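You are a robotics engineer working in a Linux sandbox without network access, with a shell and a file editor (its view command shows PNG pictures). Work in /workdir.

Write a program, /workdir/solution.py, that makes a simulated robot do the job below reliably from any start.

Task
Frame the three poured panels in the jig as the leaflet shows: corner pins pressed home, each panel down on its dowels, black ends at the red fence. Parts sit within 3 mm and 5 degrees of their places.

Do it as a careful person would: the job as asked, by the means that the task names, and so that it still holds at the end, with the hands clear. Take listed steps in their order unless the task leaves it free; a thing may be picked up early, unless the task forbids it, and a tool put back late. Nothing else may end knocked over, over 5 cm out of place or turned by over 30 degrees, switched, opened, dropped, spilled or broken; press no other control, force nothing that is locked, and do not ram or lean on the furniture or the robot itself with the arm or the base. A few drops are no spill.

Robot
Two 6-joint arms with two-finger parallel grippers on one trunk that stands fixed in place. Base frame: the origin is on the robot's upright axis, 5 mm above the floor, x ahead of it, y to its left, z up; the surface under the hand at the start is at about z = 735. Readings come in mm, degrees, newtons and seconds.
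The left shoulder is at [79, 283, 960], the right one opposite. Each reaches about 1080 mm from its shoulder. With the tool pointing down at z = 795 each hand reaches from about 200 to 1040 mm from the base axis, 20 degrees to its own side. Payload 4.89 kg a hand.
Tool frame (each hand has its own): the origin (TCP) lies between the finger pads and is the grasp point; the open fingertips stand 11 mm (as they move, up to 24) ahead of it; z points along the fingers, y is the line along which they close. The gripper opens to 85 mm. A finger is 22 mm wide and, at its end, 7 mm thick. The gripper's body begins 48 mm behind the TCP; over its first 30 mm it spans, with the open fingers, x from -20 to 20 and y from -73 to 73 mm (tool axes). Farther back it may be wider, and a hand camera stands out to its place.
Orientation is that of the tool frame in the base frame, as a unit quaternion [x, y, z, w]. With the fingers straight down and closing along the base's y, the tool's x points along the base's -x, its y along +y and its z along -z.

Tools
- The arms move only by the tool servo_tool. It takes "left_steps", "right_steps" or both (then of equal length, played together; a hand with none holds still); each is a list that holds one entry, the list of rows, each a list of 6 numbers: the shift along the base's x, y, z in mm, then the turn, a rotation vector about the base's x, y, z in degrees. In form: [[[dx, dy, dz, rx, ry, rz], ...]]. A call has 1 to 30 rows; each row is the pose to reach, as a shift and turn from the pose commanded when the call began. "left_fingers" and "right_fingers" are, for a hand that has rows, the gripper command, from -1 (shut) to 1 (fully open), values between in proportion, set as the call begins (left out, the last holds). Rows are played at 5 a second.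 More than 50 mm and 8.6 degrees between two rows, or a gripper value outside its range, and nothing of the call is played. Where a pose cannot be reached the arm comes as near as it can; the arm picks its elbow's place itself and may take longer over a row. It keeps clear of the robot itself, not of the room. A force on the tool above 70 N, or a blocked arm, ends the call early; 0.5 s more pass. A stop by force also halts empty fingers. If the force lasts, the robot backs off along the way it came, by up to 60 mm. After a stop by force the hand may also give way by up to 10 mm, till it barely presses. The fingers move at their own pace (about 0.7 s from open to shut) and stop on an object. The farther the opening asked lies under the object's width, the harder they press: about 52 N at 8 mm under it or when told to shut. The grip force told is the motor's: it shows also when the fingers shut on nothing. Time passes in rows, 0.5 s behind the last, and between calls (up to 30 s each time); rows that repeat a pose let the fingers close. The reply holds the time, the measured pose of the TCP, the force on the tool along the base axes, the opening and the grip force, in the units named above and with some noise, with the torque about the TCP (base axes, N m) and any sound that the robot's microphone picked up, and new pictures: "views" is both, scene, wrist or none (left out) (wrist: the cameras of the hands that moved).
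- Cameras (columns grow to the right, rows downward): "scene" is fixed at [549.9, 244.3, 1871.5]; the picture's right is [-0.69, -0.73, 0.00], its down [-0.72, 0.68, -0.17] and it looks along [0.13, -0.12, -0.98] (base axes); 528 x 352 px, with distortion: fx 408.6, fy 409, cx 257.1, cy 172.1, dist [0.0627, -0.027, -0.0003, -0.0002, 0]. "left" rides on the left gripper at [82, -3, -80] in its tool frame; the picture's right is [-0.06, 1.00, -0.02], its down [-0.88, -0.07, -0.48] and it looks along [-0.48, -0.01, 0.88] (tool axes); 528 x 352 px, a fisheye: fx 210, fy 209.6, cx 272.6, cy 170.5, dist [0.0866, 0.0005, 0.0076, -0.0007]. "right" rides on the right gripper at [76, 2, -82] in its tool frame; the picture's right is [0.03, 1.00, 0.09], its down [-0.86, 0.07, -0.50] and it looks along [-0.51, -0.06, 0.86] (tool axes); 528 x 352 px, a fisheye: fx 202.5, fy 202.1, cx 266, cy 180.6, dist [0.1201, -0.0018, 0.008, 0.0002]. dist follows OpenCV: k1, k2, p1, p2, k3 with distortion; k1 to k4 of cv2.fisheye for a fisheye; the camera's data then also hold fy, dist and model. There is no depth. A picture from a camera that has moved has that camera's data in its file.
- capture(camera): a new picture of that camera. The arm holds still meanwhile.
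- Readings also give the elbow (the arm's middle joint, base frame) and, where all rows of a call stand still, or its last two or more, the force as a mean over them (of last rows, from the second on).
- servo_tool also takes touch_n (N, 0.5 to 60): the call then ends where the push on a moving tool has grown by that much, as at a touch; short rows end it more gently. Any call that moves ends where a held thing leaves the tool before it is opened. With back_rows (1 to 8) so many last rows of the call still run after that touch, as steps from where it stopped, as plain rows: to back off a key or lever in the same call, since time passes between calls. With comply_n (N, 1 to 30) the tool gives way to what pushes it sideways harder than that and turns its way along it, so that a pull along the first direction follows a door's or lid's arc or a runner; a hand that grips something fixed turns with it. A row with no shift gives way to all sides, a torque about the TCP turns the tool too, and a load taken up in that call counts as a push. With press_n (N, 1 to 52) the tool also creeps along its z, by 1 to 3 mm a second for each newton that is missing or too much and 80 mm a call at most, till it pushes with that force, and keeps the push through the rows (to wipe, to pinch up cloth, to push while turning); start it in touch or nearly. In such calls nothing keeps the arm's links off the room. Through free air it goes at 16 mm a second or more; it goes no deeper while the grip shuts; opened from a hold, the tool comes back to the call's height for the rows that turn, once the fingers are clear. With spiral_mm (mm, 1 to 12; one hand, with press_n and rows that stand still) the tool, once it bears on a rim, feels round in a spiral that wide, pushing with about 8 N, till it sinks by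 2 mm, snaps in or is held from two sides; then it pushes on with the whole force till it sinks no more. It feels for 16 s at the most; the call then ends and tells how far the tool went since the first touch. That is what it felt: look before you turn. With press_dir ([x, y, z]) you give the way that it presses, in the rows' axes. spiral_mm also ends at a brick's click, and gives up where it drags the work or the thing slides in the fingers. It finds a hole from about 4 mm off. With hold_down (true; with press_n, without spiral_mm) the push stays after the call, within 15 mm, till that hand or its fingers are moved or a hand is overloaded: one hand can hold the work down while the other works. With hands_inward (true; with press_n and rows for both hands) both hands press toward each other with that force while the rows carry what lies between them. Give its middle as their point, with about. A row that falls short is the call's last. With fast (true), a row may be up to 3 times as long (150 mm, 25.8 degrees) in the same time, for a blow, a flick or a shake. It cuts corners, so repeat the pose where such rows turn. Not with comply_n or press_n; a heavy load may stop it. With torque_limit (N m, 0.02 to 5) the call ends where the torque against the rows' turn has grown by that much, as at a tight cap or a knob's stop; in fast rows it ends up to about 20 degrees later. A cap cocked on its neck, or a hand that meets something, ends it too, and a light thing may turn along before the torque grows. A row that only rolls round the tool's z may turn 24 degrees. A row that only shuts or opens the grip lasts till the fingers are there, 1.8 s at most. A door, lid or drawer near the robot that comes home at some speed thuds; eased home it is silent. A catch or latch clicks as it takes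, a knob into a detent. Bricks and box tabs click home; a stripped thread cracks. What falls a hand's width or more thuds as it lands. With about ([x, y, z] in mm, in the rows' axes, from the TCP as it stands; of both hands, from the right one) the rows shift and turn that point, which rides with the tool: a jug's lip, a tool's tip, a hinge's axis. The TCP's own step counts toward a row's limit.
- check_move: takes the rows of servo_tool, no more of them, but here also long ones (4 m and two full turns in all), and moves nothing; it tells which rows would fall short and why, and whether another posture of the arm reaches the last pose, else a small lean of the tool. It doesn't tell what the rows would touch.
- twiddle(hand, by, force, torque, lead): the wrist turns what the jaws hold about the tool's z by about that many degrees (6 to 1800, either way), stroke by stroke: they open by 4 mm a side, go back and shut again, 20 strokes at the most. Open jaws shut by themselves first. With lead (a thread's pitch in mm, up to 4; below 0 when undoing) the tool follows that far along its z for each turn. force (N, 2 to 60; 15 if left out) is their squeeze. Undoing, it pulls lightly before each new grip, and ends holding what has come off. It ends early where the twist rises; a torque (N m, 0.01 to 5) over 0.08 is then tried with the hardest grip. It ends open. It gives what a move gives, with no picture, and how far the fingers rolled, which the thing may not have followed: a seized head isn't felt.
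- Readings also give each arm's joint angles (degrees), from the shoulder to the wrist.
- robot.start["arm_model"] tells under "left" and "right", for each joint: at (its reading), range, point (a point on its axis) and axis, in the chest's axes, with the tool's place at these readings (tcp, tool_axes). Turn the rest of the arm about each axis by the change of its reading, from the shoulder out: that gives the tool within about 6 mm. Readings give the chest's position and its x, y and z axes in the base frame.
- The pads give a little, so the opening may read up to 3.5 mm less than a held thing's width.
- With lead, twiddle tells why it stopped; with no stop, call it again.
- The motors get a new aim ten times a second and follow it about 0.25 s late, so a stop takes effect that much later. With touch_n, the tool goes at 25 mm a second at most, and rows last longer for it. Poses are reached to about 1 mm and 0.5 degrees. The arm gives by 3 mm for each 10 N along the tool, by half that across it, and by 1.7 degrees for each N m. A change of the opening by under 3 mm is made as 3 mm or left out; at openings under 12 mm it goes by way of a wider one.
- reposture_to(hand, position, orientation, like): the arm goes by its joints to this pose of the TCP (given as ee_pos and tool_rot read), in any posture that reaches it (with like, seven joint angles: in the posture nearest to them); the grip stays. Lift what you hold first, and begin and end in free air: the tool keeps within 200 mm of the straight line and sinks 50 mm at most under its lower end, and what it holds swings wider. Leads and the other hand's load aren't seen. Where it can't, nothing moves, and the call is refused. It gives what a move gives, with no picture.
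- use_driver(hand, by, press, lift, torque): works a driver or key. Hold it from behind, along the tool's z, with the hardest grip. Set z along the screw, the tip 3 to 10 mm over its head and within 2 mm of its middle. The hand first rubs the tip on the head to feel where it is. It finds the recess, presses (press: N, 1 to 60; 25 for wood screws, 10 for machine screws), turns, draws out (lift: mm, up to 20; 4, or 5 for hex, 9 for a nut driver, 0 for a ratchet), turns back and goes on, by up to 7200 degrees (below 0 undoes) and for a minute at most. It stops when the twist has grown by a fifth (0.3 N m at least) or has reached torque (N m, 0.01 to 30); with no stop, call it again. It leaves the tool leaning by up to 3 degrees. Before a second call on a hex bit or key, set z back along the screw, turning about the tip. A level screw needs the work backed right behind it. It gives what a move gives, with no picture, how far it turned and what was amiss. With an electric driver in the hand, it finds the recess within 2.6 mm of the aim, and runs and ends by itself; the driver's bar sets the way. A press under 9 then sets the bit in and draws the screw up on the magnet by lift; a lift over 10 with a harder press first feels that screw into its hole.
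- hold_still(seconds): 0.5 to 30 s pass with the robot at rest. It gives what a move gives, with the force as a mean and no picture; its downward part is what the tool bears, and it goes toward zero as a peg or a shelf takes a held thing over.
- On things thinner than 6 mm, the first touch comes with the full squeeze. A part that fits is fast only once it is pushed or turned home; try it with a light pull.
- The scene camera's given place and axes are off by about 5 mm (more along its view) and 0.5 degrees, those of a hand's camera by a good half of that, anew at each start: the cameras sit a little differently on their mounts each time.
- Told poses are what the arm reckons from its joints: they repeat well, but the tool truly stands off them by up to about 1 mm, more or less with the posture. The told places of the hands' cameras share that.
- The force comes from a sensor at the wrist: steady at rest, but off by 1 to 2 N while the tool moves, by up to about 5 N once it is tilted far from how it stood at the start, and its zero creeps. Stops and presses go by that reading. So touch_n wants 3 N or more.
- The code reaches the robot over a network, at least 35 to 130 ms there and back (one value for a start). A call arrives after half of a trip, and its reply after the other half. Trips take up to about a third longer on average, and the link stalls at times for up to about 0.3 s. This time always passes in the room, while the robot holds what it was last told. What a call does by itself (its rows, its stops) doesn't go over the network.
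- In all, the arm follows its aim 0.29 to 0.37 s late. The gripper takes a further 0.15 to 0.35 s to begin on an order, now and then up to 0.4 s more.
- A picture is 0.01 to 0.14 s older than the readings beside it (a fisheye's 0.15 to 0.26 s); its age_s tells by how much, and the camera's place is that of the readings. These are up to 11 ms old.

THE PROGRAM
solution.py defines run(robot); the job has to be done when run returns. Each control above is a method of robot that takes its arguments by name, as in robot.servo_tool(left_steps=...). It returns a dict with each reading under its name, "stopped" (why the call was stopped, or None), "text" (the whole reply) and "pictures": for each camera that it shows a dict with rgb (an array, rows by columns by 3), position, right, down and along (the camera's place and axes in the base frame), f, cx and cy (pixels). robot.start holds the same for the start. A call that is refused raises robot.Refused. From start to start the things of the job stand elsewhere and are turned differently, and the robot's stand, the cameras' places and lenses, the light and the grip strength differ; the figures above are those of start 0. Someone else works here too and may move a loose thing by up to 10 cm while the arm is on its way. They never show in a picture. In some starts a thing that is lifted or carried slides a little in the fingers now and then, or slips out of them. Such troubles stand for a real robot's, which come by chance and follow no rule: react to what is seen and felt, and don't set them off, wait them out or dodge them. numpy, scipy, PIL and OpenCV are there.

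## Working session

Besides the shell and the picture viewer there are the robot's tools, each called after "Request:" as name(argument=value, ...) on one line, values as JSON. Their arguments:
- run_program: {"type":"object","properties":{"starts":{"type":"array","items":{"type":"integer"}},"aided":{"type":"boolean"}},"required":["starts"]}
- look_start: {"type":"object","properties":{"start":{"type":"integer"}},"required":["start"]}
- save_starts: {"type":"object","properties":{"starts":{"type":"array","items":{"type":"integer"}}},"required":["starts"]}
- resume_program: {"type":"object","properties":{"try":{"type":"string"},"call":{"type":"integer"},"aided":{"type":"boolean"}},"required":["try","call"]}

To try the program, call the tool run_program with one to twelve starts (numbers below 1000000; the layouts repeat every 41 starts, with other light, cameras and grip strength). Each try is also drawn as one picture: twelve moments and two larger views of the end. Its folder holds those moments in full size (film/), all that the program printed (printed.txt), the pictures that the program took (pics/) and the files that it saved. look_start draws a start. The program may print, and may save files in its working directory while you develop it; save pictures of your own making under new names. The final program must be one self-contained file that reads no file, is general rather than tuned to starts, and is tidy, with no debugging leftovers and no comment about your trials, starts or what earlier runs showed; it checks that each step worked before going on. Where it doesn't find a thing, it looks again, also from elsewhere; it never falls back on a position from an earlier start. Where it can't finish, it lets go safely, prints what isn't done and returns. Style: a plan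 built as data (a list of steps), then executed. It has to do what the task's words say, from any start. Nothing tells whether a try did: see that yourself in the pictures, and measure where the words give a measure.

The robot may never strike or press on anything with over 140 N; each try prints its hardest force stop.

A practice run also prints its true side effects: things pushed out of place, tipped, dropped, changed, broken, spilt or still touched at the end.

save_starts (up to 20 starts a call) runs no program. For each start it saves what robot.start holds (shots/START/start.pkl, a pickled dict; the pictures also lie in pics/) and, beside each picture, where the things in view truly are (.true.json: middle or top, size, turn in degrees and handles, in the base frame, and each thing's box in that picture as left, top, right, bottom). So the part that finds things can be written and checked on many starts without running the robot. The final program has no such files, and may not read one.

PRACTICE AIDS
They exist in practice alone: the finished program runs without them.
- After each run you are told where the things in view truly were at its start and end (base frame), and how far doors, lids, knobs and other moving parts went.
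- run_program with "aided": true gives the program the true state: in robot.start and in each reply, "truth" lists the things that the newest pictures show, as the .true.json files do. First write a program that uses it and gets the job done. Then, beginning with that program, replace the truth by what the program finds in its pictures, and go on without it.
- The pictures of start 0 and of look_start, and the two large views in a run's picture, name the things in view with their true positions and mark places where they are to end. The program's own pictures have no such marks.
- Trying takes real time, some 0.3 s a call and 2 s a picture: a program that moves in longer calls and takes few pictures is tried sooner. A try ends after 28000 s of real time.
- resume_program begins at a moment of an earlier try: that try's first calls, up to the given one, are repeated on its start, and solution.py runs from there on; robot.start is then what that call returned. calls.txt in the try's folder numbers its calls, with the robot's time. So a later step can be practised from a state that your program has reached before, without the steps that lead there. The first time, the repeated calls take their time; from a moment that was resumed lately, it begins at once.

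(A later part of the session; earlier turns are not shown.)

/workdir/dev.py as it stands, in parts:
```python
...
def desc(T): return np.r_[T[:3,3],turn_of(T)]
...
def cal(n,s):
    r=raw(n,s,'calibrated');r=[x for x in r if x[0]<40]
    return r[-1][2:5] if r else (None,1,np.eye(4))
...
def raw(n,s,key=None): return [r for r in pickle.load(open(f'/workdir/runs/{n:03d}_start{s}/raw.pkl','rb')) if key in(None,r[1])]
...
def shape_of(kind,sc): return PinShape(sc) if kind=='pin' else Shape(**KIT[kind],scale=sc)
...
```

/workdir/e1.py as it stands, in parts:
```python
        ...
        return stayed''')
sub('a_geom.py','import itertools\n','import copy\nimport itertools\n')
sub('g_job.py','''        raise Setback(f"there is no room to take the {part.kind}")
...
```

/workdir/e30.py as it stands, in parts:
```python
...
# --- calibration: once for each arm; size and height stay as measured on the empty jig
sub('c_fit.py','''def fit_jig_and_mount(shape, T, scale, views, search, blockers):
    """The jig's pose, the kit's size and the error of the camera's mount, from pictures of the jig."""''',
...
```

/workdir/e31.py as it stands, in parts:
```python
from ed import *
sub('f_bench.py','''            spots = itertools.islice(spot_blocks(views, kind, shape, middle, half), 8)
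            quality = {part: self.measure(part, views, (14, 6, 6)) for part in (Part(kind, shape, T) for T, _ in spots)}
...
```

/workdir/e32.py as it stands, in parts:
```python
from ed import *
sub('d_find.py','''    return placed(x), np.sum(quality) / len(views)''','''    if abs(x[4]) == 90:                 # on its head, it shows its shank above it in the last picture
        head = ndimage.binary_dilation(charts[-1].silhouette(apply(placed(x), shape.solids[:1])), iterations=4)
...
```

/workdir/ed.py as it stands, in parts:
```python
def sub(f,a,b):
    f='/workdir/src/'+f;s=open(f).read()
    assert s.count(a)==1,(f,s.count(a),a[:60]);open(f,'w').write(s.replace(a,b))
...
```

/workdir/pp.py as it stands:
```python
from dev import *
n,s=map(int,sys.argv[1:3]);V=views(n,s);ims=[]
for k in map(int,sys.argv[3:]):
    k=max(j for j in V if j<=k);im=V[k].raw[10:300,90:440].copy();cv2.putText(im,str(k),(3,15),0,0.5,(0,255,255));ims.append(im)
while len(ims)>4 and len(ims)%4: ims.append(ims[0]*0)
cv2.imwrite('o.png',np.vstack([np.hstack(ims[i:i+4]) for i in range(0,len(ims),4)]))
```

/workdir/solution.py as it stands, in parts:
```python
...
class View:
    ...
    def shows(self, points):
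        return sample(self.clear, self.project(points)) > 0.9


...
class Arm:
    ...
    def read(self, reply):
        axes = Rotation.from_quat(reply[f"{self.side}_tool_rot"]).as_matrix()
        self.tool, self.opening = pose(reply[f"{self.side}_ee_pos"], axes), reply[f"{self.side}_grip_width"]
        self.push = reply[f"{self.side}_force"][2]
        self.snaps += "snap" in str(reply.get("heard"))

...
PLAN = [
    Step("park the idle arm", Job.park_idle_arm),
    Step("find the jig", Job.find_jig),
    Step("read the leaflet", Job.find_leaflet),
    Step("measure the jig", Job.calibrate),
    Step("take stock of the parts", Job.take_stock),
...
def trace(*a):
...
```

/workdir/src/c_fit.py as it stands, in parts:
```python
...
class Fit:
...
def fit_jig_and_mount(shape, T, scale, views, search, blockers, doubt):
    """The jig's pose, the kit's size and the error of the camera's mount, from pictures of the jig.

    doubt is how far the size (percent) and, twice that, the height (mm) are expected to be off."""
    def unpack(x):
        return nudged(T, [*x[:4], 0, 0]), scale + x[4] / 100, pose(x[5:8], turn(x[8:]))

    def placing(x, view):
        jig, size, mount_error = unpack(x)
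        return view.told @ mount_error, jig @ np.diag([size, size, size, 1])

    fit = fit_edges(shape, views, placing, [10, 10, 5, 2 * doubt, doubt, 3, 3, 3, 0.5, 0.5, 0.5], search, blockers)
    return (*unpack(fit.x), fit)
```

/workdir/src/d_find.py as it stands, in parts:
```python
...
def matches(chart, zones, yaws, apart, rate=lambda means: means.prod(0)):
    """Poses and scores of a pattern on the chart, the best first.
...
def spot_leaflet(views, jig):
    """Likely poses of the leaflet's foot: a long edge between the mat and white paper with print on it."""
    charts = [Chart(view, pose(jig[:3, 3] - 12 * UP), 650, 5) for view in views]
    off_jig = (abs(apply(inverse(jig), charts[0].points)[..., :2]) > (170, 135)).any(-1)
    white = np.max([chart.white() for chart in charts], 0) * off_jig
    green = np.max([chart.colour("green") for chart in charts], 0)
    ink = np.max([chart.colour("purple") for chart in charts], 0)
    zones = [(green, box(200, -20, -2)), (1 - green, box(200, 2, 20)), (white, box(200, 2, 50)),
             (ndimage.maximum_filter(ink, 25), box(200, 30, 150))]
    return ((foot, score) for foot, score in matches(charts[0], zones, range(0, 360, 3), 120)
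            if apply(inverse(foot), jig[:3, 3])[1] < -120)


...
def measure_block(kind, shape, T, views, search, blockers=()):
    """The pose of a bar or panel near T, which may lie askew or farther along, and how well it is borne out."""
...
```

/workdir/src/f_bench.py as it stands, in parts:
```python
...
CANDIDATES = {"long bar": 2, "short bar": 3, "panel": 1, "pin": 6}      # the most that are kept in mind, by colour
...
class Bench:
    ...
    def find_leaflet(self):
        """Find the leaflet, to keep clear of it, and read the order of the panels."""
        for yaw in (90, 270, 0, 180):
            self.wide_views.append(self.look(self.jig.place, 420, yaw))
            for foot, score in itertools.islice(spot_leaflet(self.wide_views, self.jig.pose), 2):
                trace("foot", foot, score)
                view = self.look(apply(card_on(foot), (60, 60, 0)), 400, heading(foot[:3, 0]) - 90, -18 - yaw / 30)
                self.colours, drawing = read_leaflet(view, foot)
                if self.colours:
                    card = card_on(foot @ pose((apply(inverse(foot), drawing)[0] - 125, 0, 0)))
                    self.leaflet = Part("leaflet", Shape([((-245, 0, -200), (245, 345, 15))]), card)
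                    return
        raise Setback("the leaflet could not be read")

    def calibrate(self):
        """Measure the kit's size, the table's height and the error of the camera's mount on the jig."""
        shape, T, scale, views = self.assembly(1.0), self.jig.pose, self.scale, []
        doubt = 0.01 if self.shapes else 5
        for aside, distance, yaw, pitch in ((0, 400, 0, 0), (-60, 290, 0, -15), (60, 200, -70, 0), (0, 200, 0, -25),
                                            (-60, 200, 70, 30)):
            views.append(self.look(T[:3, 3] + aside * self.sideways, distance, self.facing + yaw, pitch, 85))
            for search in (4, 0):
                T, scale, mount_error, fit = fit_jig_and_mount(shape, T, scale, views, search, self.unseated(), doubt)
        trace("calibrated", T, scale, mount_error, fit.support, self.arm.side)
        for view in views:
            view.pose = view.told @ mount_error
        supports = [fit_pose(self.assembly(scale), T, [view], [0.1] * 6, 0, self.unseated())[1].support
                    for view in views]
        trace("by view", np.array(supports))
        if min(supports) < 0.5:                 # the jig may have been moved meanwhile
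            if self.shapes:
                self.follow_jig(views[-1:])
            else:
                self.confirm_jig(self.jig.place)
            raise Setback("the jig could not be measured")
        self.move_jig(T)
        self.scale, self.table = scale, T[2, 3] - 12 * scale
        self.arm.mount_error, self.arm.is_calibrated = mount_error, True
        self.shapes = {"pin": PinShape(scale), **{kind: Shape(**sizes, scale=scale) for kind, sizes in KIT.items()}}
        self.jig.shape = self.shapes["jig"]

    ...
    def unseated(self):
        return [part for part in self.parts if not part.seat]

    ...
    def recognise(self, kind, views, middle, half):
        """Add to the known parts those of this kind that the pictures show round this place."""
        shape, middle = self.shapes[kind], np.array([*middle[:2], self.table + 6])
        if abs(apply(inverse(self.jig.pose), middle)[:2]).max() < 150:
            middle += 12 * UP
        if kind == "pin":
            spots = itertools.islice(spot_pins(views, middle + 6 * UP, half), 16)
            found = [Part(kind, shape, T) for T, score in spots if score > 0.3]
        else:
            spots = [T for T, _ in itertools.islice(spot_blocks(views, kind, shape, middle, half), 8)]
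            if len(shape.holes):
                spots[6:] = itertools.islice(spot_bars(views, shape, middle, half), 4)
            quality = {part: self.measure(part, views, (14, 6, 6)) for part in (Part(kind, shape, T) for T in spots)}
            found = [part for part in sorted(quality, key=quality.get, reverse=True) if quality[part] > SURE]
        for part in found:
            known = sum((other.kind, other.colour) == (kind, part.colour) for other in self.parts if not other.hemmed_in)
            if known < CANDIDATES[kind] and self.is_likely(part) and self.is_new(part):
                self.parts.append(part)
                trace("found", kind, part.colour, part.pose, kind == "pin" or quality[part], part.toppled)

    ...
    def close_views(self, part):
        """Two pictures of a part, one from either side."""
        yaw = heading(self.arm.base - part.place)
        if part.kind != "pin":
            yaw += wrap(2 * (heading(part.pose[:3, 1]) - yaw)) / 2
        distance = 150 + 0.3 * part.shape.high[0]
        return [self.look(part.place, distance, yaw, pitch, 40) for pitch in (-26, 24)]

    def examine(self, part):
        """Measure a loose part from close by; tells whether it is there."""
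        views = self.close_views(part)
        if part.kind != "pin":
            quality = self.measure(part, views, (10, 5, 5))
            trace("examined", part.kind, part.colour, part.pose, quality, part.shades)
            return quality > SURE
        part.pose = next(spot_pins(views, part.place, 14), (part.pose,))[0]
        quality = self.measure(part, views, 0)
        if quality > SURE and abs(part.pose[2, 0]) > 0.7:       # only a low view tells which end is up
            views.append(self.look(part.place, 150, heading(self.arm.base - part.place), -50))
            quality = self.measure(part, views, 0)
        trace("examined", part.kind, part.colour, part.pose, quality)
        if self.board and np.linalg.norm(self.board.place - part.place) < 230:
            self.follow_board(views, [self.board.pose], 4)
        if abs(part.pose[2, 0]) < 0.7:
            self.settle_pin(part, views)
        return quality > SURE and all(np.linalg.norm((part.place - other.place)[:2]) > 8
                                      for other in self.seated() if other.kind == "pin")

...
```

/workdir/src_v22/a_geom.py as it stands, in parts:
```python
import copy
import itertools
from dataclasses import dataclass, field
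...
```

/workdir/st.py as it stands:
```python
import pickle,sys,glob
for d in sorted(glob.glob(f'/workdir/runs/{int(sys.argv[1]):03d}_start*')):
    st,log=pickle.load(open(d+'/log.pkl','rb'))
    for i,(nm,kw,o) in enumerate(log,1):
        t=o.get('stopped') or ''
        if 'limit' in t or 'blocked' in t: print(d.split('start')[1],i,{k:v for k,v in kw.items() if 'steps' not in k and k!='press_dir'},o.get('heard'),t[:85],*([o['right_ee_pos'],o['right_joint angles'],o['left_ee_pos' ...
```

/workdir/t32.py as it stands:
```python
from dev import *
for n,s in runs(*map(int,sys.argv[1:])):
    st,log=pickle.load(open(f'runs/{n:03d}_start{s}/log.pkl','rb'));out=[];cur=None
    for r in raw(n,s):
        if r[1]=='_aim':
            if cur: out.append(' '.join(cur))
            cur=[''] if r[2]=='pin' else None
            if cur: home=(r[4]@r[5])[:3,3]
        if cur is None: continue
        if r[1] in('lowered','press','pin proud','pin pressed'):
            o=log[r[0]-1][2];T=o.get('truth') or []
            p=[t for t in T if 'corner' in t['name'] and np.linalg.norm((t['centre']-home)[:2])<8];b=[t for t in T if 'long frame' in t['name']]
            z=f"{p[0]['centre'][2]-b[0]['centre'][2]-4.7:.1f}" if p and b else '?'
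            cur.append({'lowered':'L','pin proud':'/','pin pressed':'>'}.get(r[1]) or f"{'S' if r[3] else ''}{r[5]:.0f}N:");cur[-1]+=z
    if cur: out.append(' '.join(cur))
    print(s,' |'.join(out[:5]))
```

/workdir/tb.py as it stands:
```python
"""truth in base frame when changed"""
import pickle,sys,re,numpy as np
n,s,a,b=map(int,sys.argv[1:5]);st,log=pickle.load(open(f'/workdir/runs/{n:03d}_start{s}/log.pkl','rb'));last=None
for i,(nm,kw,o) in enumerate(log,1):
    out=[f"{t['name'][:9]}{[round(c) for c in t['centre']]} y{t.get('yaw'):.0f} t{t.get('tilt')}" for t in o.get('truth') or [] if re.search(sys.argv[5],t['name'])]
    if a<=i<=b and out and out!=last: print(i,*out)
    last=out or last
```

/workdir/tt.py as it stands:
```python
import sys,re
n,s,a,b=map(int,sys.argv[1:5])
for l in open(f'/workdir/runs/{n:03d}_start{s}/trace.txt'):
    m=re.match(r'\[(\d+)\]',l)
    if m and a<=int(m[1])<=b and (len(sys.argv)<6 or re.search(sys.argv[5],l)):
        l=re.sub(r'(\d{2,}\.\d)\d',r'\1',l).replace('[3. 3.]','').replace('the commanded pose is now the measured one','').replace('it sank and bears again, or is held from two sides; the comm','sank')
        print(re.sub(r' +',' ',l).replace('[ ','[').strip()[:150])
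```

Request:
run_program(starts=[1021,1023,1004,1006,2001,2002,2003,2010,2016,2019], aided=true)

```text
start 1021: the program ran to its end; ended at 721 s after 420 calls; force stops 0; side effects: none; picture: runs/025_start1021/film.png
truly, at the start (base frame, mm): framing jig middle [434.0, 528.0, 743.0], turned -176.0 degrees; long frame bar middle [429.0, 796.0, 749.0], turned -180.0 degrees; short frame bar middle [444.0, 947.0, 746.0], turned -4.0 degrees; long frame bar middle [430.0, 724.0, 749.0], turned -180.0 degrees; short frame bar middle [416.0, 871.0, 749.0], turned -168.0 degrees; purple poured panel middle [469.0, 261.0, 749.0], turned -75.0 degrees; pink poured panel middle [478.0, 185.0, 749.0], turned -68.0 degrees; teal poured panel middle [515.0, 96.0, 749.0], turned 105.0 degrees; corner pin middle [377.0, 293.0, 747.0], turned 148.0 degrees; corner pin middle [350.0, 196.0, 747.0], turned -75.0 degrees; corner pin middle [359.0, 120.0, 747.0], turned 115.0 degrees; corner pin middle [333.0, 72.0, 756.0], turned -134.0 degrees; yellow towel middle [746.0, 139.0, 758.0], its own corners [[646.0, 173.0, 755.0], [712.0, 74.0, 734.0], [844.0, 159.0, 734.0], [682.0, 202.0, 734.0]], 19% lying open; panel board middle [455.0, 178.0, 747.0], turned -86.0 degrees; frame bar board middle [429.0, 809.0, 736.0], turned -90.0 degrees; quarter marker middle [498.0, 1051.0, 750.0], turned 92.0 degrees
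truly, at the end (base frame, mm): framing jig middle [434.0, 525.0, 743.0], turned -175.0 degrees; long frame bar middle [442.0, 443.0, 756.0], turned 5.0 degrees; short frame bar middle [301.0, 512.0, 756.0], turned 95.0 degrees; long frame bar middle [426.0, 606.0, 756.0], turned -175.0 degrees; short frame bar middle [567.0, 537.0, 756.0], turned -85.0 degrees; purple poured panel middle [508.0, 531.0, 763.0], turned -175.0 degrees; pink poured panel middle [434.0, 525.0, 763.0], turned -174.0 degrees; teal poured panel middle [359.0, 518.0, 763.0], turned -175.0 degrees; corner pin middle [558.0, 634.0, 761.0], turned -73.0 degrees; corner pin middle [576.0, 440.0, 761.0], turned -99.0 degrees; corner pin middle [292.0, 609.0, 761.0], turned 5.0 degrees; corner pin middle [310.0, 415.0, 761.0], turned -72.0 degrees; framing leaflet middle [775.0, 484.0, 856.0], turned -88.0 degrees; frame bar board middle [429.0, 809.0, 736.0], turned -90.0 degrees; panel board middle [455.0, 177.0, 747.0], turned -86.0 degrees; teal t-shirt middle [681.0, 868.0, 765.0], its own corners (two of the hem, then the upper outer ends) [[603.0, 860.0, 735.0], [674.0, 872.0, 735.0], [734.0, 772.0, 734.0], [624.0, 943.0, 734.0]], the middle of its top edge [766.0, 849.0, 738.0], 20% lying open
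Setback (seat the right short bar): stopped in row 12 (left hand): the held thing left the tool; the commanded pose is now the measured one
Done: the frame is pinned and the three panels are seated.

start 1023: the program ran to its end; ended at 716 s after 440 calls; force stops 0; side effects: none; picture: runs/025_start1023/film.png
truly, at the start (base frame, mm): framing jig middle [607.0, 537.0, 740.0], turned -11.0 degrees; long frame bar middle [658.0, 822.0, 745.0], turned 170.0 degrees; short frame bar middle [599.0, 958.0, 745.0], turned -13.0 degrees; long frame bar middle [610.0, 744.0, 745.0], turned 165.0 degrees; short frame bar middle [650.0, 894.0, 745.0], turned -12.0 degrees; purple poured panel middle [698.0, 82.0, 746.0], turned -66.0 degrees; pink poured panel middle [655.0, 201.0, 746.0], turned 80.0 degrees; teal poured panel middle [643.0, 286.0, 746.0], turned 83.0 degrees; corner pin middle [542.0, 297.0, 743.0], turned -69.0 degrees; corner pin middle [458.0, 277.0, 738.0], turned 179.0 degrees; corner pin middle [525.0, 200.0, 743.0], turned -156.0 degrees; corner pin middle [504.0, 80.0, 743.0], turned 97.0 degrees; panel board middle [615.0, 192.0, 743.0], turned -96.0 degrees
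truly, at the end (base frame, mm): framing jig middle [605.0, 534.0, 740.0], turned -9.0 degrees; long frame bar middle [618.0, 614.0, 752.0], turned 171.0 degrees; short frame bar middle [734.0, 514.0, 752.0], turned 81.0 degrees; long frame bar middle [593.0, 456.0, 752.0], turned -9.0 degrees; short frame bar middle [477.0, 556.0, 752.0], turned 81.0 degrees; purple poured panel middle [533.0, 547.0, 760.0], turned -9.0 degrees; pink poured panel middle [605.0, 535.0, 760.0], turned -9.0 degrees; teal poured panel middle [678.0, 523.0, 760.0], turned -9.0 degrees; corner pin middle [461.0, 461.0, 758.0], turned -56.0 degrees; corner pin middle [492.0, 650.0, 758.0], turned -80.0 degrees; corner pin middle [719.0, 419.0, 758.0], turned -119.0 degrees; corner pin middle [750.0, 609.0, 758.0], turned -125.0 degrees; framing leaflet middle [970.0, 461.0, 870.0], turned -87.0 degrees; frame bar board middle [647.0, 838.0, 733.0], turned -98.0 degrees; panel board middle [615.0, 192.0, 743.0], turned -96.0 degrees
Setback (seat the near right pin): the fingers met something beside the pin
Setback (seat the near right pin): the fingers met something beside the pin
Setback (seat the near right pin): the fingers met something beside the pin
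Done: the frame is pinned and the three panels are seated.

start 1004: the program ran to its end; ended at 804 s after 503 calls; force stops 0; side effects: none; picture: runs/025_start1004/film.png
truly, at the start (base frame, mm): framing jig middle [755.0, -42.0, 748.0], turned 146.0 degrees; long frame bar middle [927.0, 212.0, 754.0], turned 133.0 degrees; short frame bar middle [1010.0, 281.0, 754.0], turned 140.0 degrees; long frame bar middle [868.0, 140.0, 754.0], turned 139.0 degrees; short frame bar middle [993.0, 235.0, 754.0], turned 137.0 degrees; teal poured panel middle [589.0, -203.0, 754.0], turned 38.0 degrees; pink poured panel middle [434.0, -383.0, 748.0], turned 48.0 degrees; purple poured panel middle [542.0, -279.0, 754.0], turned 62.0 degrees; corner pin middle [553.0, -97.0, 747.0], turned 140.0 degrees; corner pin middle [459.0, -188.0, 751.0], turned -54.0 degrees; corner pin middle [341.0, -196.0, 746.0], turned -76.0 degrees; corner pin middle [414.0, -251.0, 751.0], turned -32.0 degrees; yellow towel middle [703.0, -511.0, 764.0], its own corners [[658.0, -416.0, 761.0], [633.0, -532.0, 740.0], [786.0, -568.0, 740.0], [704.0, -422.0, 740.0]], 19% lying open; panel board middle [528.0, -247.0, 751.0], turned -129.0 degrees; framing leaflet middle [941.0, -276.0, 863.0], turned -140.0 degrees
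truly, at the end (base frame, mm): framing jig middle [753.0, -43.0, 748.0], turned 147.0 degrees; long frame bar middle [713.0, -105.0, 760.0], turned -33.0 degrees; short frame bar middle [653.0, 21.0, 760.0], turned 57.0 degrees; long frame bar middle [793.0, 17.0, 760.0], turned 147.0 degrees; short frame bar middle [853.0, -109.0, 760.0], turned -123.0 degrees; teal poured panel middle [809.0, -81.0, 766.0], turned 147.0 degrees; pink poured panel middle [753.0, -44.0, 766.0], turned 147.0 degrees; purple poured panel middle [696.0, -7.0, 766.0], turned 147.0 degrees; corner pin middle [900.0, -35.0, 764.0], turned -5.0 degrees; corner pin middle [805.0, -181.0, 764.0], turned 121.0 degrees; corner pin middle [606.0, -52.0, 764.0], turned -159.0 degrees; corner pin middle [701.0, 94.0, 764.0], turned -169.0 degrees; framing leaflet middle [941.0, -276.0, 863.0], turned -140.0 degrees; frame bar board middle [933.0, 206.0, 742.0], turned -130.0 degrees; panel board middle [528.0, -247.0, 751.0], turned -129.0 degrees
Done: the frame is pinned and the three panels are seated.

start 1006: the program ran to its end; ended at 829 s after 520 calls; force stops 2, the hardest at 84 N; side effects: none; picture: runs/025_start1006/film.png
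truly, at the start (base frame, mm): framing jig middle [668.0, 7.0, 755.0], turned -50.0 degrees; long frame bar middle [883.0, 241.0, 762.0], turned 146.0 degrees; short frame bar middle [961.0, 323.0, 762.0], turned 134.0 degrees; long frame bar middle [828.0, 167.0, 762.0], turned -50.0 degrees; short frame bar middle [948.0, 267.0, 762.0], turned 140.0 degrees; pink poured panel middle [401.0, -388.0, 760.0], turned 149.0 degrees; purple poured panel middle [541.0, -242.0, 761.0], turned 42.0 degrees; teal poured panel middle [510.0, -334.0, 761.0], turned 59.0 degrees; corner pin middle [485.0, -74.0, 753.0], turned -55.0 degrees; corner pin middle [407.0, -226.0, 759.0], turned -163.0 degrees; corner pin middle [414.0, -245.0, 759.0], turned 45.0 degrees; corner pin middle [340.0, -296.0, 759.0], turned -65.0 degrees; panel board middle [482.0, -277.0, 759.0], turned -135.0 degrees; yellow towel middle [646.0, -487.0, 771.0], its own corners [[600.0, -392.0, 769.0], [576.0, -508.0, 748.0], [730.0, -542.0, 748.0], [646.0, -397.0, 748.0]], 19% lying open; framing leaflet middle [933.0, -246.0, 872.0], turned -135.0 degrees
truly, at the end (base frame, mm): framing jig middle [667.0, 6.0, 755.0], turned -49.0 degrees; long frame bar middle [721.0, 53.0, 767.0], turned 131.0 degrees; short frame bar middle [743.0, -82.0, 767.0], turned 41.0 degrees; long frame bar middle [613.0, -41.0, 767.0], turned -49.0 degrees; short frame bar middle [591.0, 95.0, 767.0], turned 41.0 degrees; pink poured panel middle [624.0, 56.0, 773.0], turned -49.0 degrees; purple poured panel middle [668.0, 6.0, 773.0], turned -49.0 degrees; teal poured panel middle [710.0, -43.0, 773.0], turned -49.0 degrees; corner pin middle [526.0, 38.0, 771.0], turned -155.0 degrees; corner pin middle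 [655.0, 151.0, 771.0], turned -112.0 degrees; corner pin middle [679.0, -138.0, 771.0], turned 103.0 degrees; corner pin middle [808.0, -26.0, 771.0], turned 119.0 degrees; framing leaflet middle [933.0, -246.0, 872.0], turned -135.0 degrees; frame bar board middle [896.0, 235.0, 750.0], turned -130.0 degrees; teal t-shirt middle [1117.0, 74.0, 779.0], its own corners (two of the hem, then the upper outer ends) [[1056.0, 124.0, 748.0], [1114.0, 82.0, 748.0], [1086.0, -32.0, 748.0], [1129.0, 168.0, 748.0]], the middle of its top edge [1163.0, 1.0, 752.0], 20% lying open
Done: the frame is pinned and the three panels are seated.

start 2001: the program ran to its end; ended at 692 s after 450 calls; force stops 0; side effects: none; picture: runs/025_start2001/film.png
truly, at the start (base frame, mm): framing jig middle [684.0, -56.0, 754.0], turned -136.0 degrees; long frame bar middle [891.0, 176.0, 760.0], turned 131.0 degrees; short frame bar middle [948.0, 282.0, 760.0], turned -52.0 degrees; long frame bar middle [817.0, 107.0, 760.0], turned 142.0 degrees; short frame bar middle [948.0, 192.0, 760.0], turned 132.0 degrees; pink poured panel middle [483.0, -336.0, 760.0], turned 43.0 degrees; purple poured panel middle [534.0, -273.0, 760.0], turned -136.0 degrees; teal poured panel middle [373.0, -359.0, 760.0], turned -106.0 degrees; corner pin middle [445.0, -89.0, 751.0], turned -77.0 degrees; corner pin middle [408.0, -245.0, 758.0], turned -121.0 degrees; corner pin middle [376.0, -272.0, 758.0], turned 90.0 degrees; corner pin middle [306.0, -257.0, 758.0], turned 38.0 degrees; yellow towel middle [650.0, -550.0, 769.0], its own corners [[606.0, -454.0, 767.0], [580.0, -570.0, 746.0], [732.0, -607.0, 746.0], [652.0, -460.0, 746.0]], 19% lying open; panel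 board middle [457.0, -298.0, 758.0], turned -128.0 degrees; framing leaflet middle [909.0, -313.0, 868.0], turned -125.0 degrees; frame bar board middle [890.0, 173.0, 748.0], turned -135.0 degrees
truly, at the end (base frame, mm): framing jig middle [680.0, -56.0, 754.0], turned -137.0 degrees; long frame bar middle [732.0, -113.0, 766.0], turned 43.0 degrees; short frame bar middle [587.0, -142.0, 766.0], turned 133.0 degrees; long frame bar middle [627.0, 1.0, 766.0], turned -137.0 degrees; short frame bar middle [772.0, 30.0, 766.0], turned -47.0 degrees; pink poured panel middle [731.0, -8.0, 773.0], turned -138.0 degrees; purple poured panel middle [680.0, -57.0, 773.0], turned -137.0 degrees; teal poured panel middle [627.0, -104.0, 773.0], turned -137.0 degrees; corner pin middle [709.0, 97.0, 771.0], turned -153.0 degrees; corner pin middle [835.0, -38.0, 771.0], turned 167.0 degrees; corner pin middle [524.0, -74.0, 771.0], turned 167.0 degrees; corner pin middle [650.0, -210.0, 771.0], turned 83.0 degrees; framing leaflet middle [909.0, -313.0, 868.0], turned -125.0 degrees; frame bar board middle [890.0, 173.0, 748.0], turned -135.0 degrees; teal t-shirt middle [1132.0, 1.0, 777.0], its own corners (two of the hem, then the upper outer ends) [[1072.0, 52.0, 746.0], [1130.0, 9.0, 746.0], [1099.0, -104.0, 746.0], [1147.0, 94.0, 746.0]], the middle of its top edge [1177.0, -73.0, 750.0], 20% lying open
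Done: the frame is pinned and the three panels are seated.

start 2002: the program ran to its end; ended at 688 s after 405 calls; force stops 0; side effects: none; picture: runs/025_start2002/film.png
truly, at the start (base frame, mm): framing jig middle [535.0, 390.0, 756.0], turned -77.0 degrees; long frame bar middle [536.0, 721.0, 763.0], turned 162.0 degrees; short frame bar middle [616.0, 850.0, 760.0], turned 179.0 degrees; long frame bar middle [507.0, 638.0, 763.0], turned 170.0 degrees; short frame bar middle [542.0, 797.0, 763.0], turned 150.0 degrees; purple poured panel middle [549.0, 148.0, 762.0], turned -89.0 degrees; teal poured panel middle [566.0, -15.0, 762.0], turned 103.0 degrees; pink poured panel middle [540.0, 68.0, 762.0], turned -76.0 degrees; corner pin middle [423.0, 186.0, 760.0], turned 54.0 degrees; corner pin middle [418.0, 117.0, 760.0], turned -123.0 degrees; corner pin middle [435.0, 72.0, 760.0], turned 44.0 degrees; corner pin middle [428.0, 19.0, 760.0], turned -86.0 degrees; panel board middle [519.0, 61.0, 760.0], turned -89.0 degrees; frame bar board middle [539.0, 726.0, 750.0], turned -101.0 degrees
truly, at the end (base frame, mm): framing jig middle [535.0, 390.0, 756.0], turned -77.0 degrees; long frame bar middle [611.0, 407.0, 768.0], turned 102.0 degrees; short frame bar middle [562.0, 266.0, 768.0], turned -168.0 degrees; long frame bar middle [458.0, 373.0, 768.0], turned -78.0 degrees; short frame bar middle [507.0, 515.0, 768.0], turned -168.0 degrees; purple poured panel middle [520.0, 460.0, 776.0], turned -78.0 degrees; teal poured panel middle [535.0, 390.0, 776.0], turned -77.0 degrees; pink poured panel middle [550.0, 320.0, 776.0], turned -77.0 degrees; corner pin middle [416.0, 494.0, 774.0], turned -47.0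 degrees; corner pin middle [598.0, 534.0, 774.0], turned -82.0 degrees; corner pin middle [471.0, 246.0, 774.0], turned -140.0 degrees; corner pin middle [653.0, 286.0, 774.0], turned -63.0 degrees; framing leaflet middle [879.0, 372.0, 887.0], turned -80.0 degrees; frame bar board middle [539.0, 726.0, 750.0], turned -101.0 degrees; panel board middle [514.0, 62.0, 760.0], turned -89.0 degrees
Done: the frame is pinned and the three panels are seated.

start 2003: the program ran to its end; ended at 729 s after 426 calls; force stops 0; side effects: none; picture: runs/025_start2003/film.png
truly, at the start (base frame, mm): framing jig middle [600.0, 471.0, 754.0], turned -89.0 degrees; long frame bar middle [579.0, 779.0, 760.0], turned 170.0 degrees; short frame bar middle [499.0, 906.0, 760.0], turned 6.0 degrees; long frame bar middle [568.0, 684.0, 760.0], turned 177.0 degrees; short frame bar middle [588.0, 855.0, 760.0], turned -172.0 degrees; pink poured panel middle [632.0, 220.0, 759.0], turned -79.0 degrees; purple poured panel middle [656.0, 70.0, 759.0], turned 99.0 degrees; teal poured panel middle [701.0, 146.0, 759.0], turned 80.0 degrees; corner pin middle [436.0, 260.0, 751.0], turned -139.0 degrees; corner pin middle [542.0, 221.0, 757.0], turned 70.0 degrees; corner pin middle [439.0, 129.0, 751.0], turned 84.0 degrees; corner pin middle [588.0, 122.0, 757.0], turned 176.0 degrees; panel board middle [626.0, 151.0, 757.0], turned -95.0 degrees; frame bar board middle [575.0, 784.0, 748.0], turned -95.0 degrees; yellow towel middle [896.0, 130.0, 770.0], its own corners [[797.0, 168.0, 767.0], [859.0, 67.0, 746.0], [994.0, 147.0, 746.0], [834.0, 196.0, 746.0]], 19% lying open; framing leaflet middle [908.0, 483.0, 885.0], turned -89.0 degrees
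truly, at the end (base frame, mm): framing jig middle [603.0, 467.0, 754.0], turned -88.0 degrees; long frame bar middle [674.0, 470.0, 765.0], turned 92.0 degrees; short frame bar middle [608.0, 352.0, 765.0], turned 2.0 degrees; long frame bar middle [532.0, 465.0, 765.0], turned -88.0 degrees; short frame bar middle [598.0, 583.0, 765.0], turned -178.0 degrees; pink poured panel middle [601.0, 533.0, 772.0], turned -87.0 degrees; purple poured panel middle [603.0, 468.0, 772.0], turned -87.0 degrees; teal poured panel middle [606.0, 403.0, 772.0], turned -88.0 degrees; corner pin middle [683.0, 587.0, 770.0], turned -111.0 degrees; corner pin middle [513.0, 580.0, 770.0], turned -85.0 degrees; corner pin middle [693.0, 355.0, 770.0], turned -140.0 degrees; corner pin middle [523.0, 348.0, 770.0], turned -88.0 degrees; framing leaflet middle [908.0, 483.0, 885.0], turned -89.0 degrees; panel board middle [626.0, 151.0, 757.0], turned -95.0 degrees; frame bar board middle [575.0, 784.0, 748.0], turned -95.0 degrees
Done: the frame is pinned and the three panels are seated.

start 2010: the program ran to its end; ended at 747 s after 455 calls; force stops 1, the hardest at 73 N; side effects: none; picture: runs/025_start2010/film.png
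truly, at the start (base frame, mm): framing jig middle [724.0, 9.0, 741.0], turned -133.0 degrees; long frame bar middle [923.0, 222.0, 747.0], turned 134.0 degrees; short frame bar middle [999.0, 292.0, 747.0], turned 136.0 degrees; long frame bar middle [842.0, 196.0, 747.0], turned -46.0 degrees; short frame bar middle [974.0, 249.0, 747.0], turned 133.0 degrees; teal poured panel middle [481.0, -320.0, 746.0], turned -135.0 degrees; pink poured panel middle [603.0, -197.0, 746.0], turned -124.0 degrees; purple poured panel middle [558.0, -258.0, 746.0], turned -120.0 degrees; corner pin middle [534.0, -75.0, 744.0], turned 29.0 degrees; corner pin middle [461.0, -175.0, 744.0], turned 130.0 degrees; corner pin middle [342.0, -135.0, 738.0], turned 52.0 degrees; corner pin middle [413.0, -239.0, 744.0], turned -61.0 degrees; panel board middle [530.0, -228.0, 744.0], turned -127.0 degrees; yellow towel middle [687.0, -468.0, 756.0], its own corners [[645.0, -372.0, 753.0], [617.0, -487.0, 732.0], [768.0, -527.0, 732.0], [690.0, -378.0, 732.0]], 19% lying open; frame bar board middle [932.0, 230.0, 735.0], turned -136.0 degrees
truly, at the end (base frame, mm): framing jig middle [729.0, 16.0, 741.0], turned -134.0 degrees; long frame bar middle [784.0, -37.0, 752.0], turned 46.0 degrees; short frame bar middle [644.0, -74.0, 752.0], turned -44.0 degrees; long frame bar middle [675.0, 67.0, 752.0], turned -134.0 degrees; short frame bar middle [814.0, 104.0, 752.0], turned -44.0 degrees; teal poured panel middle [776.0, 66.0, 759.0], turned -133.0 degrees; pink poured panel middle [730.0, 15.0, 759.0], turned -134.0 degrees; purple poured panel middle [682.0, -35.0, 759.0], turned -134.0 degrees; corner pin middle [749.0, 166.0, 757.0], turned -137.0 degrees; corner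 pin middle [879.0, 42.0, 757.0], turned 148.0 degrees; corner pin middle [710.0, -136.0, 757.0], turned 133.0 degrees; corner pin middle [579.0, -12.0, 757.0], turned -175.0 degrees; framing leaflet middle [983.0, -237.0, 856.0], turned -139.0 degrees; frame bar board middle [932.0, 230.0, 735.0], turned -136.0 degrees; teal t-shirt middle [1177.0, 76.0, 763.0], its own corners (two of the hem, then the upper outer ends) [[1118.0, 128.0, 733.0], [1175.0, 84.0, 733.0], [1143.0, -29.0, 733.0], [1193.0, 169.0, 733.0]], the middle of its top edge [1221.0, 1.0, 737.0], 20% lying open; panel board middle [530.0, -228.0, 744.0], turned -127.0 degrees
Done: the frame is pinned and the three panels are seated.

start 2016: the program ran to its end; ended at 773 s after 458 calls; force stops 0; side effects: none; picture: runs/025_start2016/film.png
truly, at the start (base frame, mm): framing jig middle [708.0, 154.0, 743.0], turned -48.0 degrees; long frame bar middle [915.0, 377.0, 749.0], turned 131.0 degrees; short frame bar middle [1032.0, 437.0, 749.0], turned 136.0 degrees; long frame bar middle [866.0, 314.0, 749.0], turned 136.0 degrees; short frame bar middle [985.0, 423.0, 749.0], turned 135.0 degrees; purple poured panel middle [621.0, -62.0, 749.0], turned -133.0 degrees; pink poured panel middle [581.0, -165.0, 749.0], turned -146.0 degrees; teal poured panel middle [475.0, -242.0, 749.0], turned -156.0 degrees; corner pin middle [555.0, 21.0, 747.0], turned -97.0 degrees; corner pin middle [466.0, 78.0, 741.0], turned -99.0 degrees; corner pin middle [441.0, -49.0, 747.0], turned -171.0 degrees; corner pin middle [303.0, -66.0, 741.0], turned -39.0 degrees; panel board middle [523.0, -106.0, 747.0], turned -136.0 degrees; yellow towel middle [702.0, -357.0, 758.0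], its own corners [[656.0, -262.0, 756.0], [633.0, -379.0, 735.0], [786.0, -412.0, 735.0], [702.0, -267.0, 735.0]], 19% lying open
truly, at the end (base frame, mm): framing jig middle [702.0, 157.0, 743.0], turned -46.0 degrees; long frame bar middle [760.0, 212.0, 756.0], turned 134.0 degrees; short frame bar middle [793.0, 63.0, 756.0], turned 44.0 degrees; long frame bar middle [645.0, 101.0, 756.0], turned -46.0 degrees; short frame bar middle [612.0, 250.0, 756.0], turned 44.0 degrees; purple poured panel middle [651.0, 209.0, 763.0], turned -46.0 degrees; pink poured panel middle [702.0, 156.0, 763.0], turned -46.0 degrees; teal poured panel middle [753.0, 103.0, 763.0], turned -46.0 degrees; corner pin middle [544.0, 184.0, 761.0], turned -125.0 degrees; corner pin middle [681.0, 316.0, 761.0], turned -89.0 degrees; corner pin middle [724.0, -3.0, 761.0], turned 130.0 degrees; corner pin middle [861.0, 129.0, 761.0], turned 137.0 degrees; frame bar board middle [932.0, 378.0, 737.0], turned -136.0 degrees; framing leaflet middle [983.0, -129.0, 872.0], turned -129.0 degrees; panel board middle [523.0, -106.0, 747.0], turned -136.0 degrees
Setback (seat the far long bar): stopped in row 6 (left hand): the held thing left the tool; the commanded pose is now the measured one
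Setback (seat the far long bar): stopped in row 9 (left hand): the held thing left the tool; the commanded pose is now the measured one
Done: the frame is pinned and the three panels are seated.

start 2019: the program ran to its end; ended at 701 s after 403 calls; force stops 0; side effects: none; picture: runs/025_start2019/film.png
truly, at the start (base frame, mm): framing jig middle [611.0, 447.0, 754.0], turned -112.0 degrees; long frame bar middle [646.0, 763.0, 761.0], turned -179.0 degrees; short frame bar middle [666.0, 908.0, 761.0], turned 175.0 degrees; long frame bar middle [644.0, 694.0, 761.0], turned -177.0 degrees; short frame bar middle [643.0, 836.0, 761.0], turned -170.0 degrees; teal poured panel middle [644.0, 200.0, 760.0], turned -102.0 degrees; pink poured panel middle [687.0, 122.0, 760.0], turned -88.0 degrees; purple poured panel middle [690.0, 34.0, 760.0], turned -93.0 degrees; corner pin middle [521.0, 226.0, 766.0], turned 83.0 degrees; corner pin middle [415.0, 189.0, 752.0], turned -8.0 degrees; corner pin middle [596.0, 154.0, 757.0], turned -21.0 degrees; corner pin middle [529.0, 27.0, 757.0], turned 169.0 degrees; panel board middle [624.0, 126.0, 757.0], turned -97.0 degrees; frame bar board middle [633.0, 789.0, 749.0], turned -94.0 degrees; yellow towel middle [888.0, 80.0, 770.0], its own corners [[793.0, 125.0, 767.0], [848.0, 19.0, 746.0], [988.0, 90.0, 746.0], [832.0, 150.0, 746.0]], 19% lying open
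truly, at the end (base frame, mm): framing jig middle [610.0, 444.0, 754.0], turned -112.0 degrees; long frame bar middle [677.0, 418.0, 766.0], turned 68.0 degrees; short frame bar middle [566.0, 335.0, 766.0], turned 158.0 degrees; long frame bar middle [543.0, 472.0, 766.0], turned -112.0 degrees; short frame bar middle [654.0, 555.0, 766.0], turned 158.0 degrees; teal poured panel middle [634.0, 507.0, 772.0], turned -112.0 degrees; pink poured panel middle [610.0, 445.0, 772.0], turned -112.0 degrees; purple poured panel middle [585.0, 383.0, 772.0], turned -112.0 degrees; corner pin middle [573.0, 587.0, 770.0], turned 121.0 degrees; corner pin middle [485.0, 367.0, 770.0], turned -98.0 degrees; corner pin middle [734.0, 522.0, 770.0], turned -103.0 degrees; corner pin middle [647.0, 302.0, 770.0], turned -160.0 degrees; framing leaflet middle [944.0, 423.0, 886.0], turned -95.0 degrees; panel board middle [624.0, 126.0, 757.0], turned -97.0 degrees; frame bar board middle [633.0, 789.0, 749.0], turned -94.0 degrees
Done: the frame is pinned and the three panels are seated.
```

```bash
cd /workdir && python ok.py 025 && python t32.py 25 && python st.py 025 | cut -c1-140; python tt.py 025 1023 225 300 'examined|pick|touched|SETB|board' | cut -c1-110; grep -n "trace" src/*.py | wc -l
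```

```text
1004 OK  11 worst 1.5 t 804 calls 503 teal pink purple  
1006 OK  11 worst 1.2 t 829 calls 520 pink purple teal  
1021 OK  11 worst 1.9 t 721 calls 420 purple pink teal  
1023 OK  11 worst 1.9 t 716 calls 440 purple pink teal  
2001 OK  11 worst 1.4 t 692 calls 450 pink purple teal  
2002 OK  11 worst 1.9 t 688 calls 405 purple teal pink  
2003 OK  11 worst 1.7 t 729 calls 426 pink purple teal  
2010 OK  11 worst 2.5 t 747 calls 455 teal pink purple  
2016 OK  11 worst 1.4 t 773 calls 458 purple pink teal  
2019 OK  11 worst 1.6 t 701 calls 403 teal pink purple  
1004  L10.3 6N:6.3 /5.3 >-0.7 | L13.3 8N:9.3 12N:5.3 /5.3 >-0.7 | L13.3 10N:10.3 12N:6.3 /6.3 >-0.7 | L11.3 8N:9.3 12N:4.3 /4.3 >-0.7
1006  L14.3 11N:10.3 10N:9.3 /10.3 >-0.7 | L14.3 10N:6.3 /6.3 >-0.7 | L12.3 9N:11.3 13N:10.3 12N:7.3 /7.3 >-0.7 | L11.3 10N:11.3 11N:9.3 15N:7.3 /7.3 >-0.7
1021  L16.3 2N:9.3 /7.3 >0.3 | L13.3 3N:8.3 /7.3 >0.3 | L13.3 1N:8.3 /8.3 >0.3 | L17.3 10N:16.3 S2N:13.3 10N:7.3 /7.3 >0.3
1023  L14.3 8N:11.3 12N:5.3 /6.3 >0.3 | L14.3 8N:12.3 10N:6.3 /6.3 >0.3 | L14.3 9N:12.3 12N:5.3 /6.3 >0.3 | L13.3 9N:12.3 12N:6.3 /6.3 >0.3
2001  L16.3 7N:11.3 11N:6.3 /6.3 >0.3 | L16.3 5N:9.3 13N:6.3 /6.3 >0.3 | L12.3 5N:9.3 /9.3 >0.3 | L12.3 5N:8.3 /8.3 >0.3
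2002  L12.3 5N:8.3 /7.3 >0.3 | L16.3 6N:11.3 10N:7.3 /7.3 >0.3 | L12.3 7N:10.3 /10.3 >0.3 | L12.3 4N:7.3 /7.3 >0.3
2003  L8.3 8N:5.3 /5.3 >-0.7 | L15.3 10N:14.3 S3N:6.3 /5.3 >-0.7 | L14.3 6N:10.3 11N:4.3 /4.3 >0.3 | L14.3 6N:9.3 12N:6.3 /6.3 >-0.7
2010  L15.3 6N:13.3 12N:11.3 13N:6.3 /6.3 >0.3 | L13.3 9N:12.3 13N:10.3 16N:6.3 /6.3 >0.3 | L13.3 8N:12.3 13N:11.3 15N:10.3 23N:5.3 /6.3 >0.3 | L15.3 7N:12.3 13N:10.3 16N:7.3 /7.3 >0.3
2016  L17.3 9N:17.3 S1N:5.3 /5.3 >0.3 | L16.3 -0N:11.3 12N:6.3 /6.3 >0.3 | L10.3 16N:6.3 /6.3 >0.3 | L12.3 12N:6.3 /6.3 >0.3
2019  L14.3 6N:8.3 /8.3 >-0.7 | L11.3 7N:9.3 12N:6.3 /5.3 >-0.7 | L10.3 6N:8.3 12N:5.3 /5.3 >-0.7 | L11.3 7N:7.3 /7.3 >-0.7
1006 310 {'touch_n': 54} snap stopped in row 18 (right hand): the force on the tool passed its limit at 84 N (the r
1006 409 {'touch_n': 54} snap stopped in row 19 (left hand): the force on the tool passed its limit at 80 N (the re
2010 346 {'touch_n': 54} snap stopped in row 17 (left hand): the force on the tool passed its limit at 73 N (the re
[246] examined pin [532.6 200.8 743.3 -157.5 -2. 0. ] 0.837
[246] board [614.4 191.7 729.8 -96.0 -0. -0. ] 0.703 [0.7]
[246] pick pin [1. -0. 18.7 0. 0. 180. ] 100 False
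[249] touched 17.43
[249] SETBACK the fingers met something beside the pin
[256] examined pin [532.9 200.4 742.9 -157.5 0. 0. ] 0.846
[256] board [614.4 191.6 729.8 -96.0 -0. -0. ] 0.726 [0.73]
[256] pick pin [-7. 0. 18.7 0. 0. 180. ] 108 False
[259] touched 17.88
[259] SETBACK the fingers met something beside the pin
[266] examined pin [532.6 200.1 742.0 -157.5 -2. 0. ] 0.84
[266] board [614.3 191.3 729.8 -96.1 0. -0. ] 0.737 [0.74]
[266] pick pin [5.54 2.62 18.7 -60. 0. 180. ] 114 False
[269] touched 16.82
[269] SETBACK the fingers met something beside the pin
[276] examined pin [533.4 200.2 742.8 -160. -2. 0. ] 0.837
[276] board [614.5 191.6 729.8 -96.0 0. -0. ] 0.718 [0.72]
[276] pick pin [9. -0. 18.7 0. 0. 180. ] 108 False
[279] touched -1.374
[292] examined pin [600.7 525.7 747.9 -120. -12. 0. ] 0.666
[292] pick pin [-16.7 -0.02 17.4 -0.07 -54.8 -179.9] 0 True
[295] touched -0.802
33
```

```bash
cd /workdir && python tt.py 025 1023 28 60 'found panel' | cut -c1-110; python tb.py 025 1023 0 280 'pink' | cut -c1-100 | head -5; python pp.py 025 1023 243 246; cat ok.py
```

```text
[34] found panel purple [696.6 80.8 736.6 23.9 0.02 0.27] 0.839 False
[34] found panel teal [642.8 284.9 734.7 172.7 0.39 0.51] 0.801 False
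[34] found panel pink [654.2 199.5 736.6 169.9 -0.23 0.06] 0.67 False
1 pink pour[655, 201, 746] y80 t0
245 pink pour[625, 202, 746] y80 t0
"""truth-based verdict for aided runs"""
import pickle,sys,glob,re,numpy as np
for d in sorted(glob.glob(f'/workdir/runs/{int(sys.argv[1]):03d}_start*'),key=lambda d:int(d.split('start')[1])):
    try: st,log=pickle.load(open(d+'/log.pkl','rb'))
    except Exception as e: print(d,e);continue
    T=[o['truth'] for _,_,o in log if o.get('truth')][-1];clock=[o['clock'] for _,_,o in log if o.get('clock')][-1]
    J=next((t for t in T if 'jig' in t['name']),None)
    if not J: print(d,'no jig');continue
    sc=J['size'][0]/298;bad=[];n=0;worst=0;order=[]
    W={'long':[(0,-76.2,21.3,0),(0,76.2,21.3,180)],'short':[(x,0,21.3,y) for x in(-124,124) for y in (90,270)],'poured':[(x,0,28.3,0) for x in(-70,0,70)],'corner':[(x,y,26.3,None) for x in(-124,124) for y in(-91,91)]}
    for t in T:
        for k,w in W.items():
            if k in t['name']:
                dd=np.subtract(t['centre'],J['centre']);z=complex(*dd[:2])*np.exp(-1j*np.radians(J['yaw']));p=np.array([z.real,z.imag,t['centre'][2]-J['foot_top_z'][0]])
                if abs(z)>200: continue
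                e=min((np.linalg.norm(p-np.array(q[:3])*sc)+99*(q[3] is not None and abs((t['yaw']-J['yaw']-q[3]+180)%360-180)>4)) for q in w);n+=1;worst=max(worst,e)
                if k=='poured': order.append((p[0],t['name'].split()[0]))
                if e>2.6 or t['tilt']>3: bad.append((t['name'],p.round(0).tolist(),t['tilt']))
    P=open(d+'/printed.txt').read().strip().split('\n')
    print(d.split('start')[1],'OK ' if n==11 and not bad else 'BAD',n,f'worst {worst:.1f} t {clock:.0f} calls {len(log)}',*[c for _,c in sorted(order)],bad or '',P[-1][:60] if not P[-1].startswith('Done') else '')
```

View /workdir/o.png

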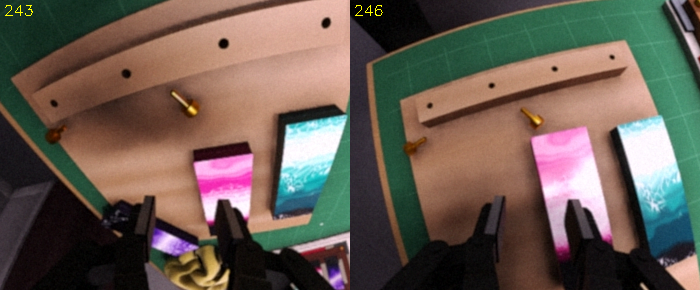

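```bash
cd /workdir && cp -r src src_v25 && cat > e34.py <<'E'
from ed import *
sub('f_bench.py','''    def examine(self, part):
        """Measure a loose part from close by; tells whether it is there."""
        views = self.close_views(part)
''','''    def follow_neighbours(self, part, views):
        """Measure anew the loose bars and panels round a part: one may have been moved into the fingers' way."""
        for other in self.unseated():
            if other is not part and other.kind != "pin" and np.linalg.norm(other.place - part.place) < 160:
                T, quality = measure_block(other.kind, other.shape, other.pose, views, (14, 8, 6))
                other.pose = T if quality > 0.6 else other.pose

    def examine(self, part):
        """Measure a loose part from close by; tells whether it is there."""
        views = self.close_views(part)
        if part.failed_grips:
            self.follow_neighbours(part, views)
''')
sub('f_bench.py','''            known = sum((other.kind, other.colour) == (kind, part.colour) for other in self.parts if not other.hemmed_in)
            if known < CANDIDATES''','''            known = [(other.kind, other.colour) for other in self.parts if not other.hemmed_in]
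            if known.count((kind, part.colour)) < CANDIDATES''')
sub('f_bench.py','''T, scale, mount_error, fit = fit_jig_and_mount(''','''T, scale, mount_error = fit_jig_and_mount(''')
sub('f_bench.py','''mount_error, fit.support, self.arm.side)''','''mount_error, 0, self.arm.side)''')
sub('c_fit.py','''    return (*unpack(fit.x), fit)''','''    return unpack(fit.x)''')
sub('f_bench.py','''            for foot, score in itertools.islice(spot_leaflet(self.wide_views, self.jig.pose), 2):
                trace("foot", foot, score)''','''            for foot in itertools.islice(spot_leaflet(self.wide_views, self.jig.pose), 2):
                trace("foot", foot)''')
sub('d_find.py','''    return ((foot, score) for foot, score in matches(''','''    return (foot for foot, _ in matches(''')
sub('a_geom.py','''import copy
''','''"""Frame three poured panels in a jig, as the leaflet beside it shows.

The job is the list PLAN at the end of this file: find and measure the jig, read the panels' order
off the leaflet, lay the four bars, press the four corner pins home and set the panels on their dowels,
black ends toward the red fence. Things are spotted by their colours and then measured by fitting their
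edges in the hand camera's pictures. Each seating is checked by touch and by sight or sound. A step that
fails raises Setback and is tried again, from fresh pictures.
"""

import copy
''')
E
python e34.py && cat > final.py <<'E'
import glob,re,ast
s=''.join(open(f).read() for f in sorted(glob.glob('/workdir/src/[a-z]_*.py')))
s=''.join(l for l in s.splitlines(True) if not l.strip().startswith('trace('))
assert 'trace' not in s;t=ast.parse(s);open('/workdir/solution.py','w').write(s)
for i,l in enumerate(s.splitlines(),1):
    if len(l)>120 or l!=l.rstrip(): print('LONG',i,len(l),l.strip()[:60])
for f in ast.walk(t):
    if isinstance(f,ast.FunctionDef):
        N=[n for n in ast.walk(f) if isinstance(n,ast.Name)];used={n.id for n in N if isinstance(n.ctx,ast.Load)}
        un={n.id for n in N if isinstance(n.ctx,ast.Store)}|{a.arg for a in f.args.args}
        if un-used-{'_','self'}: print('UNUSED',f.name,un-used-{'_','self'})
for name in set(re.findall(r'(?:def |class |^|self\.)([A-Za-z_]\w+)',s,re.M)):
    if len(re.findall(r'\b'+name+r'\b',s))<2: print('ONCE',name,end='; ')
print(len(s.splitlines()),'lines')
E
python final.py; python -c "import solution"; ls runs/025_start2019 | head -20; cat > t38.py <<'E'
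from dev import *
V=views(25,1023);J,sc,_=cal(25,1023)
for r in raw(25,1023,'found')[:3]:
    T,q=measure_block('panel',shape_of('panel',sc),r[4],[V[253],V[256]],(14,8,6));print(r[3],desc(r[4]),desc(T),q)
E
python t38.py
```

```text
UNUSED outline {'pixel'}
UNUSED press {'stopped'}
ONCE fails; ONCE run; 1765 lines
calls.txt
film
film.png
log.pkl
pics
printed.txt
raw.pkl
solution.py
trace.txt
purple [696.67  80.86 736.67   0.26   0.08  23.93] [728.32  95.14 736.83  -0.15   1.01  22.1 ] 0.5868934045235317
teal [642.85 284.93 734.75  -0.53   0.81 172.79] [643.03 285.3  736.38   0.02   0.15 172.65] 0.8809532654921953
pink [654.25 199.58 736.63   0.35   0.05 169.93] [624.18 200.96 736.28  -0.24  -0.52 170.05] 0.9065681303183281
```

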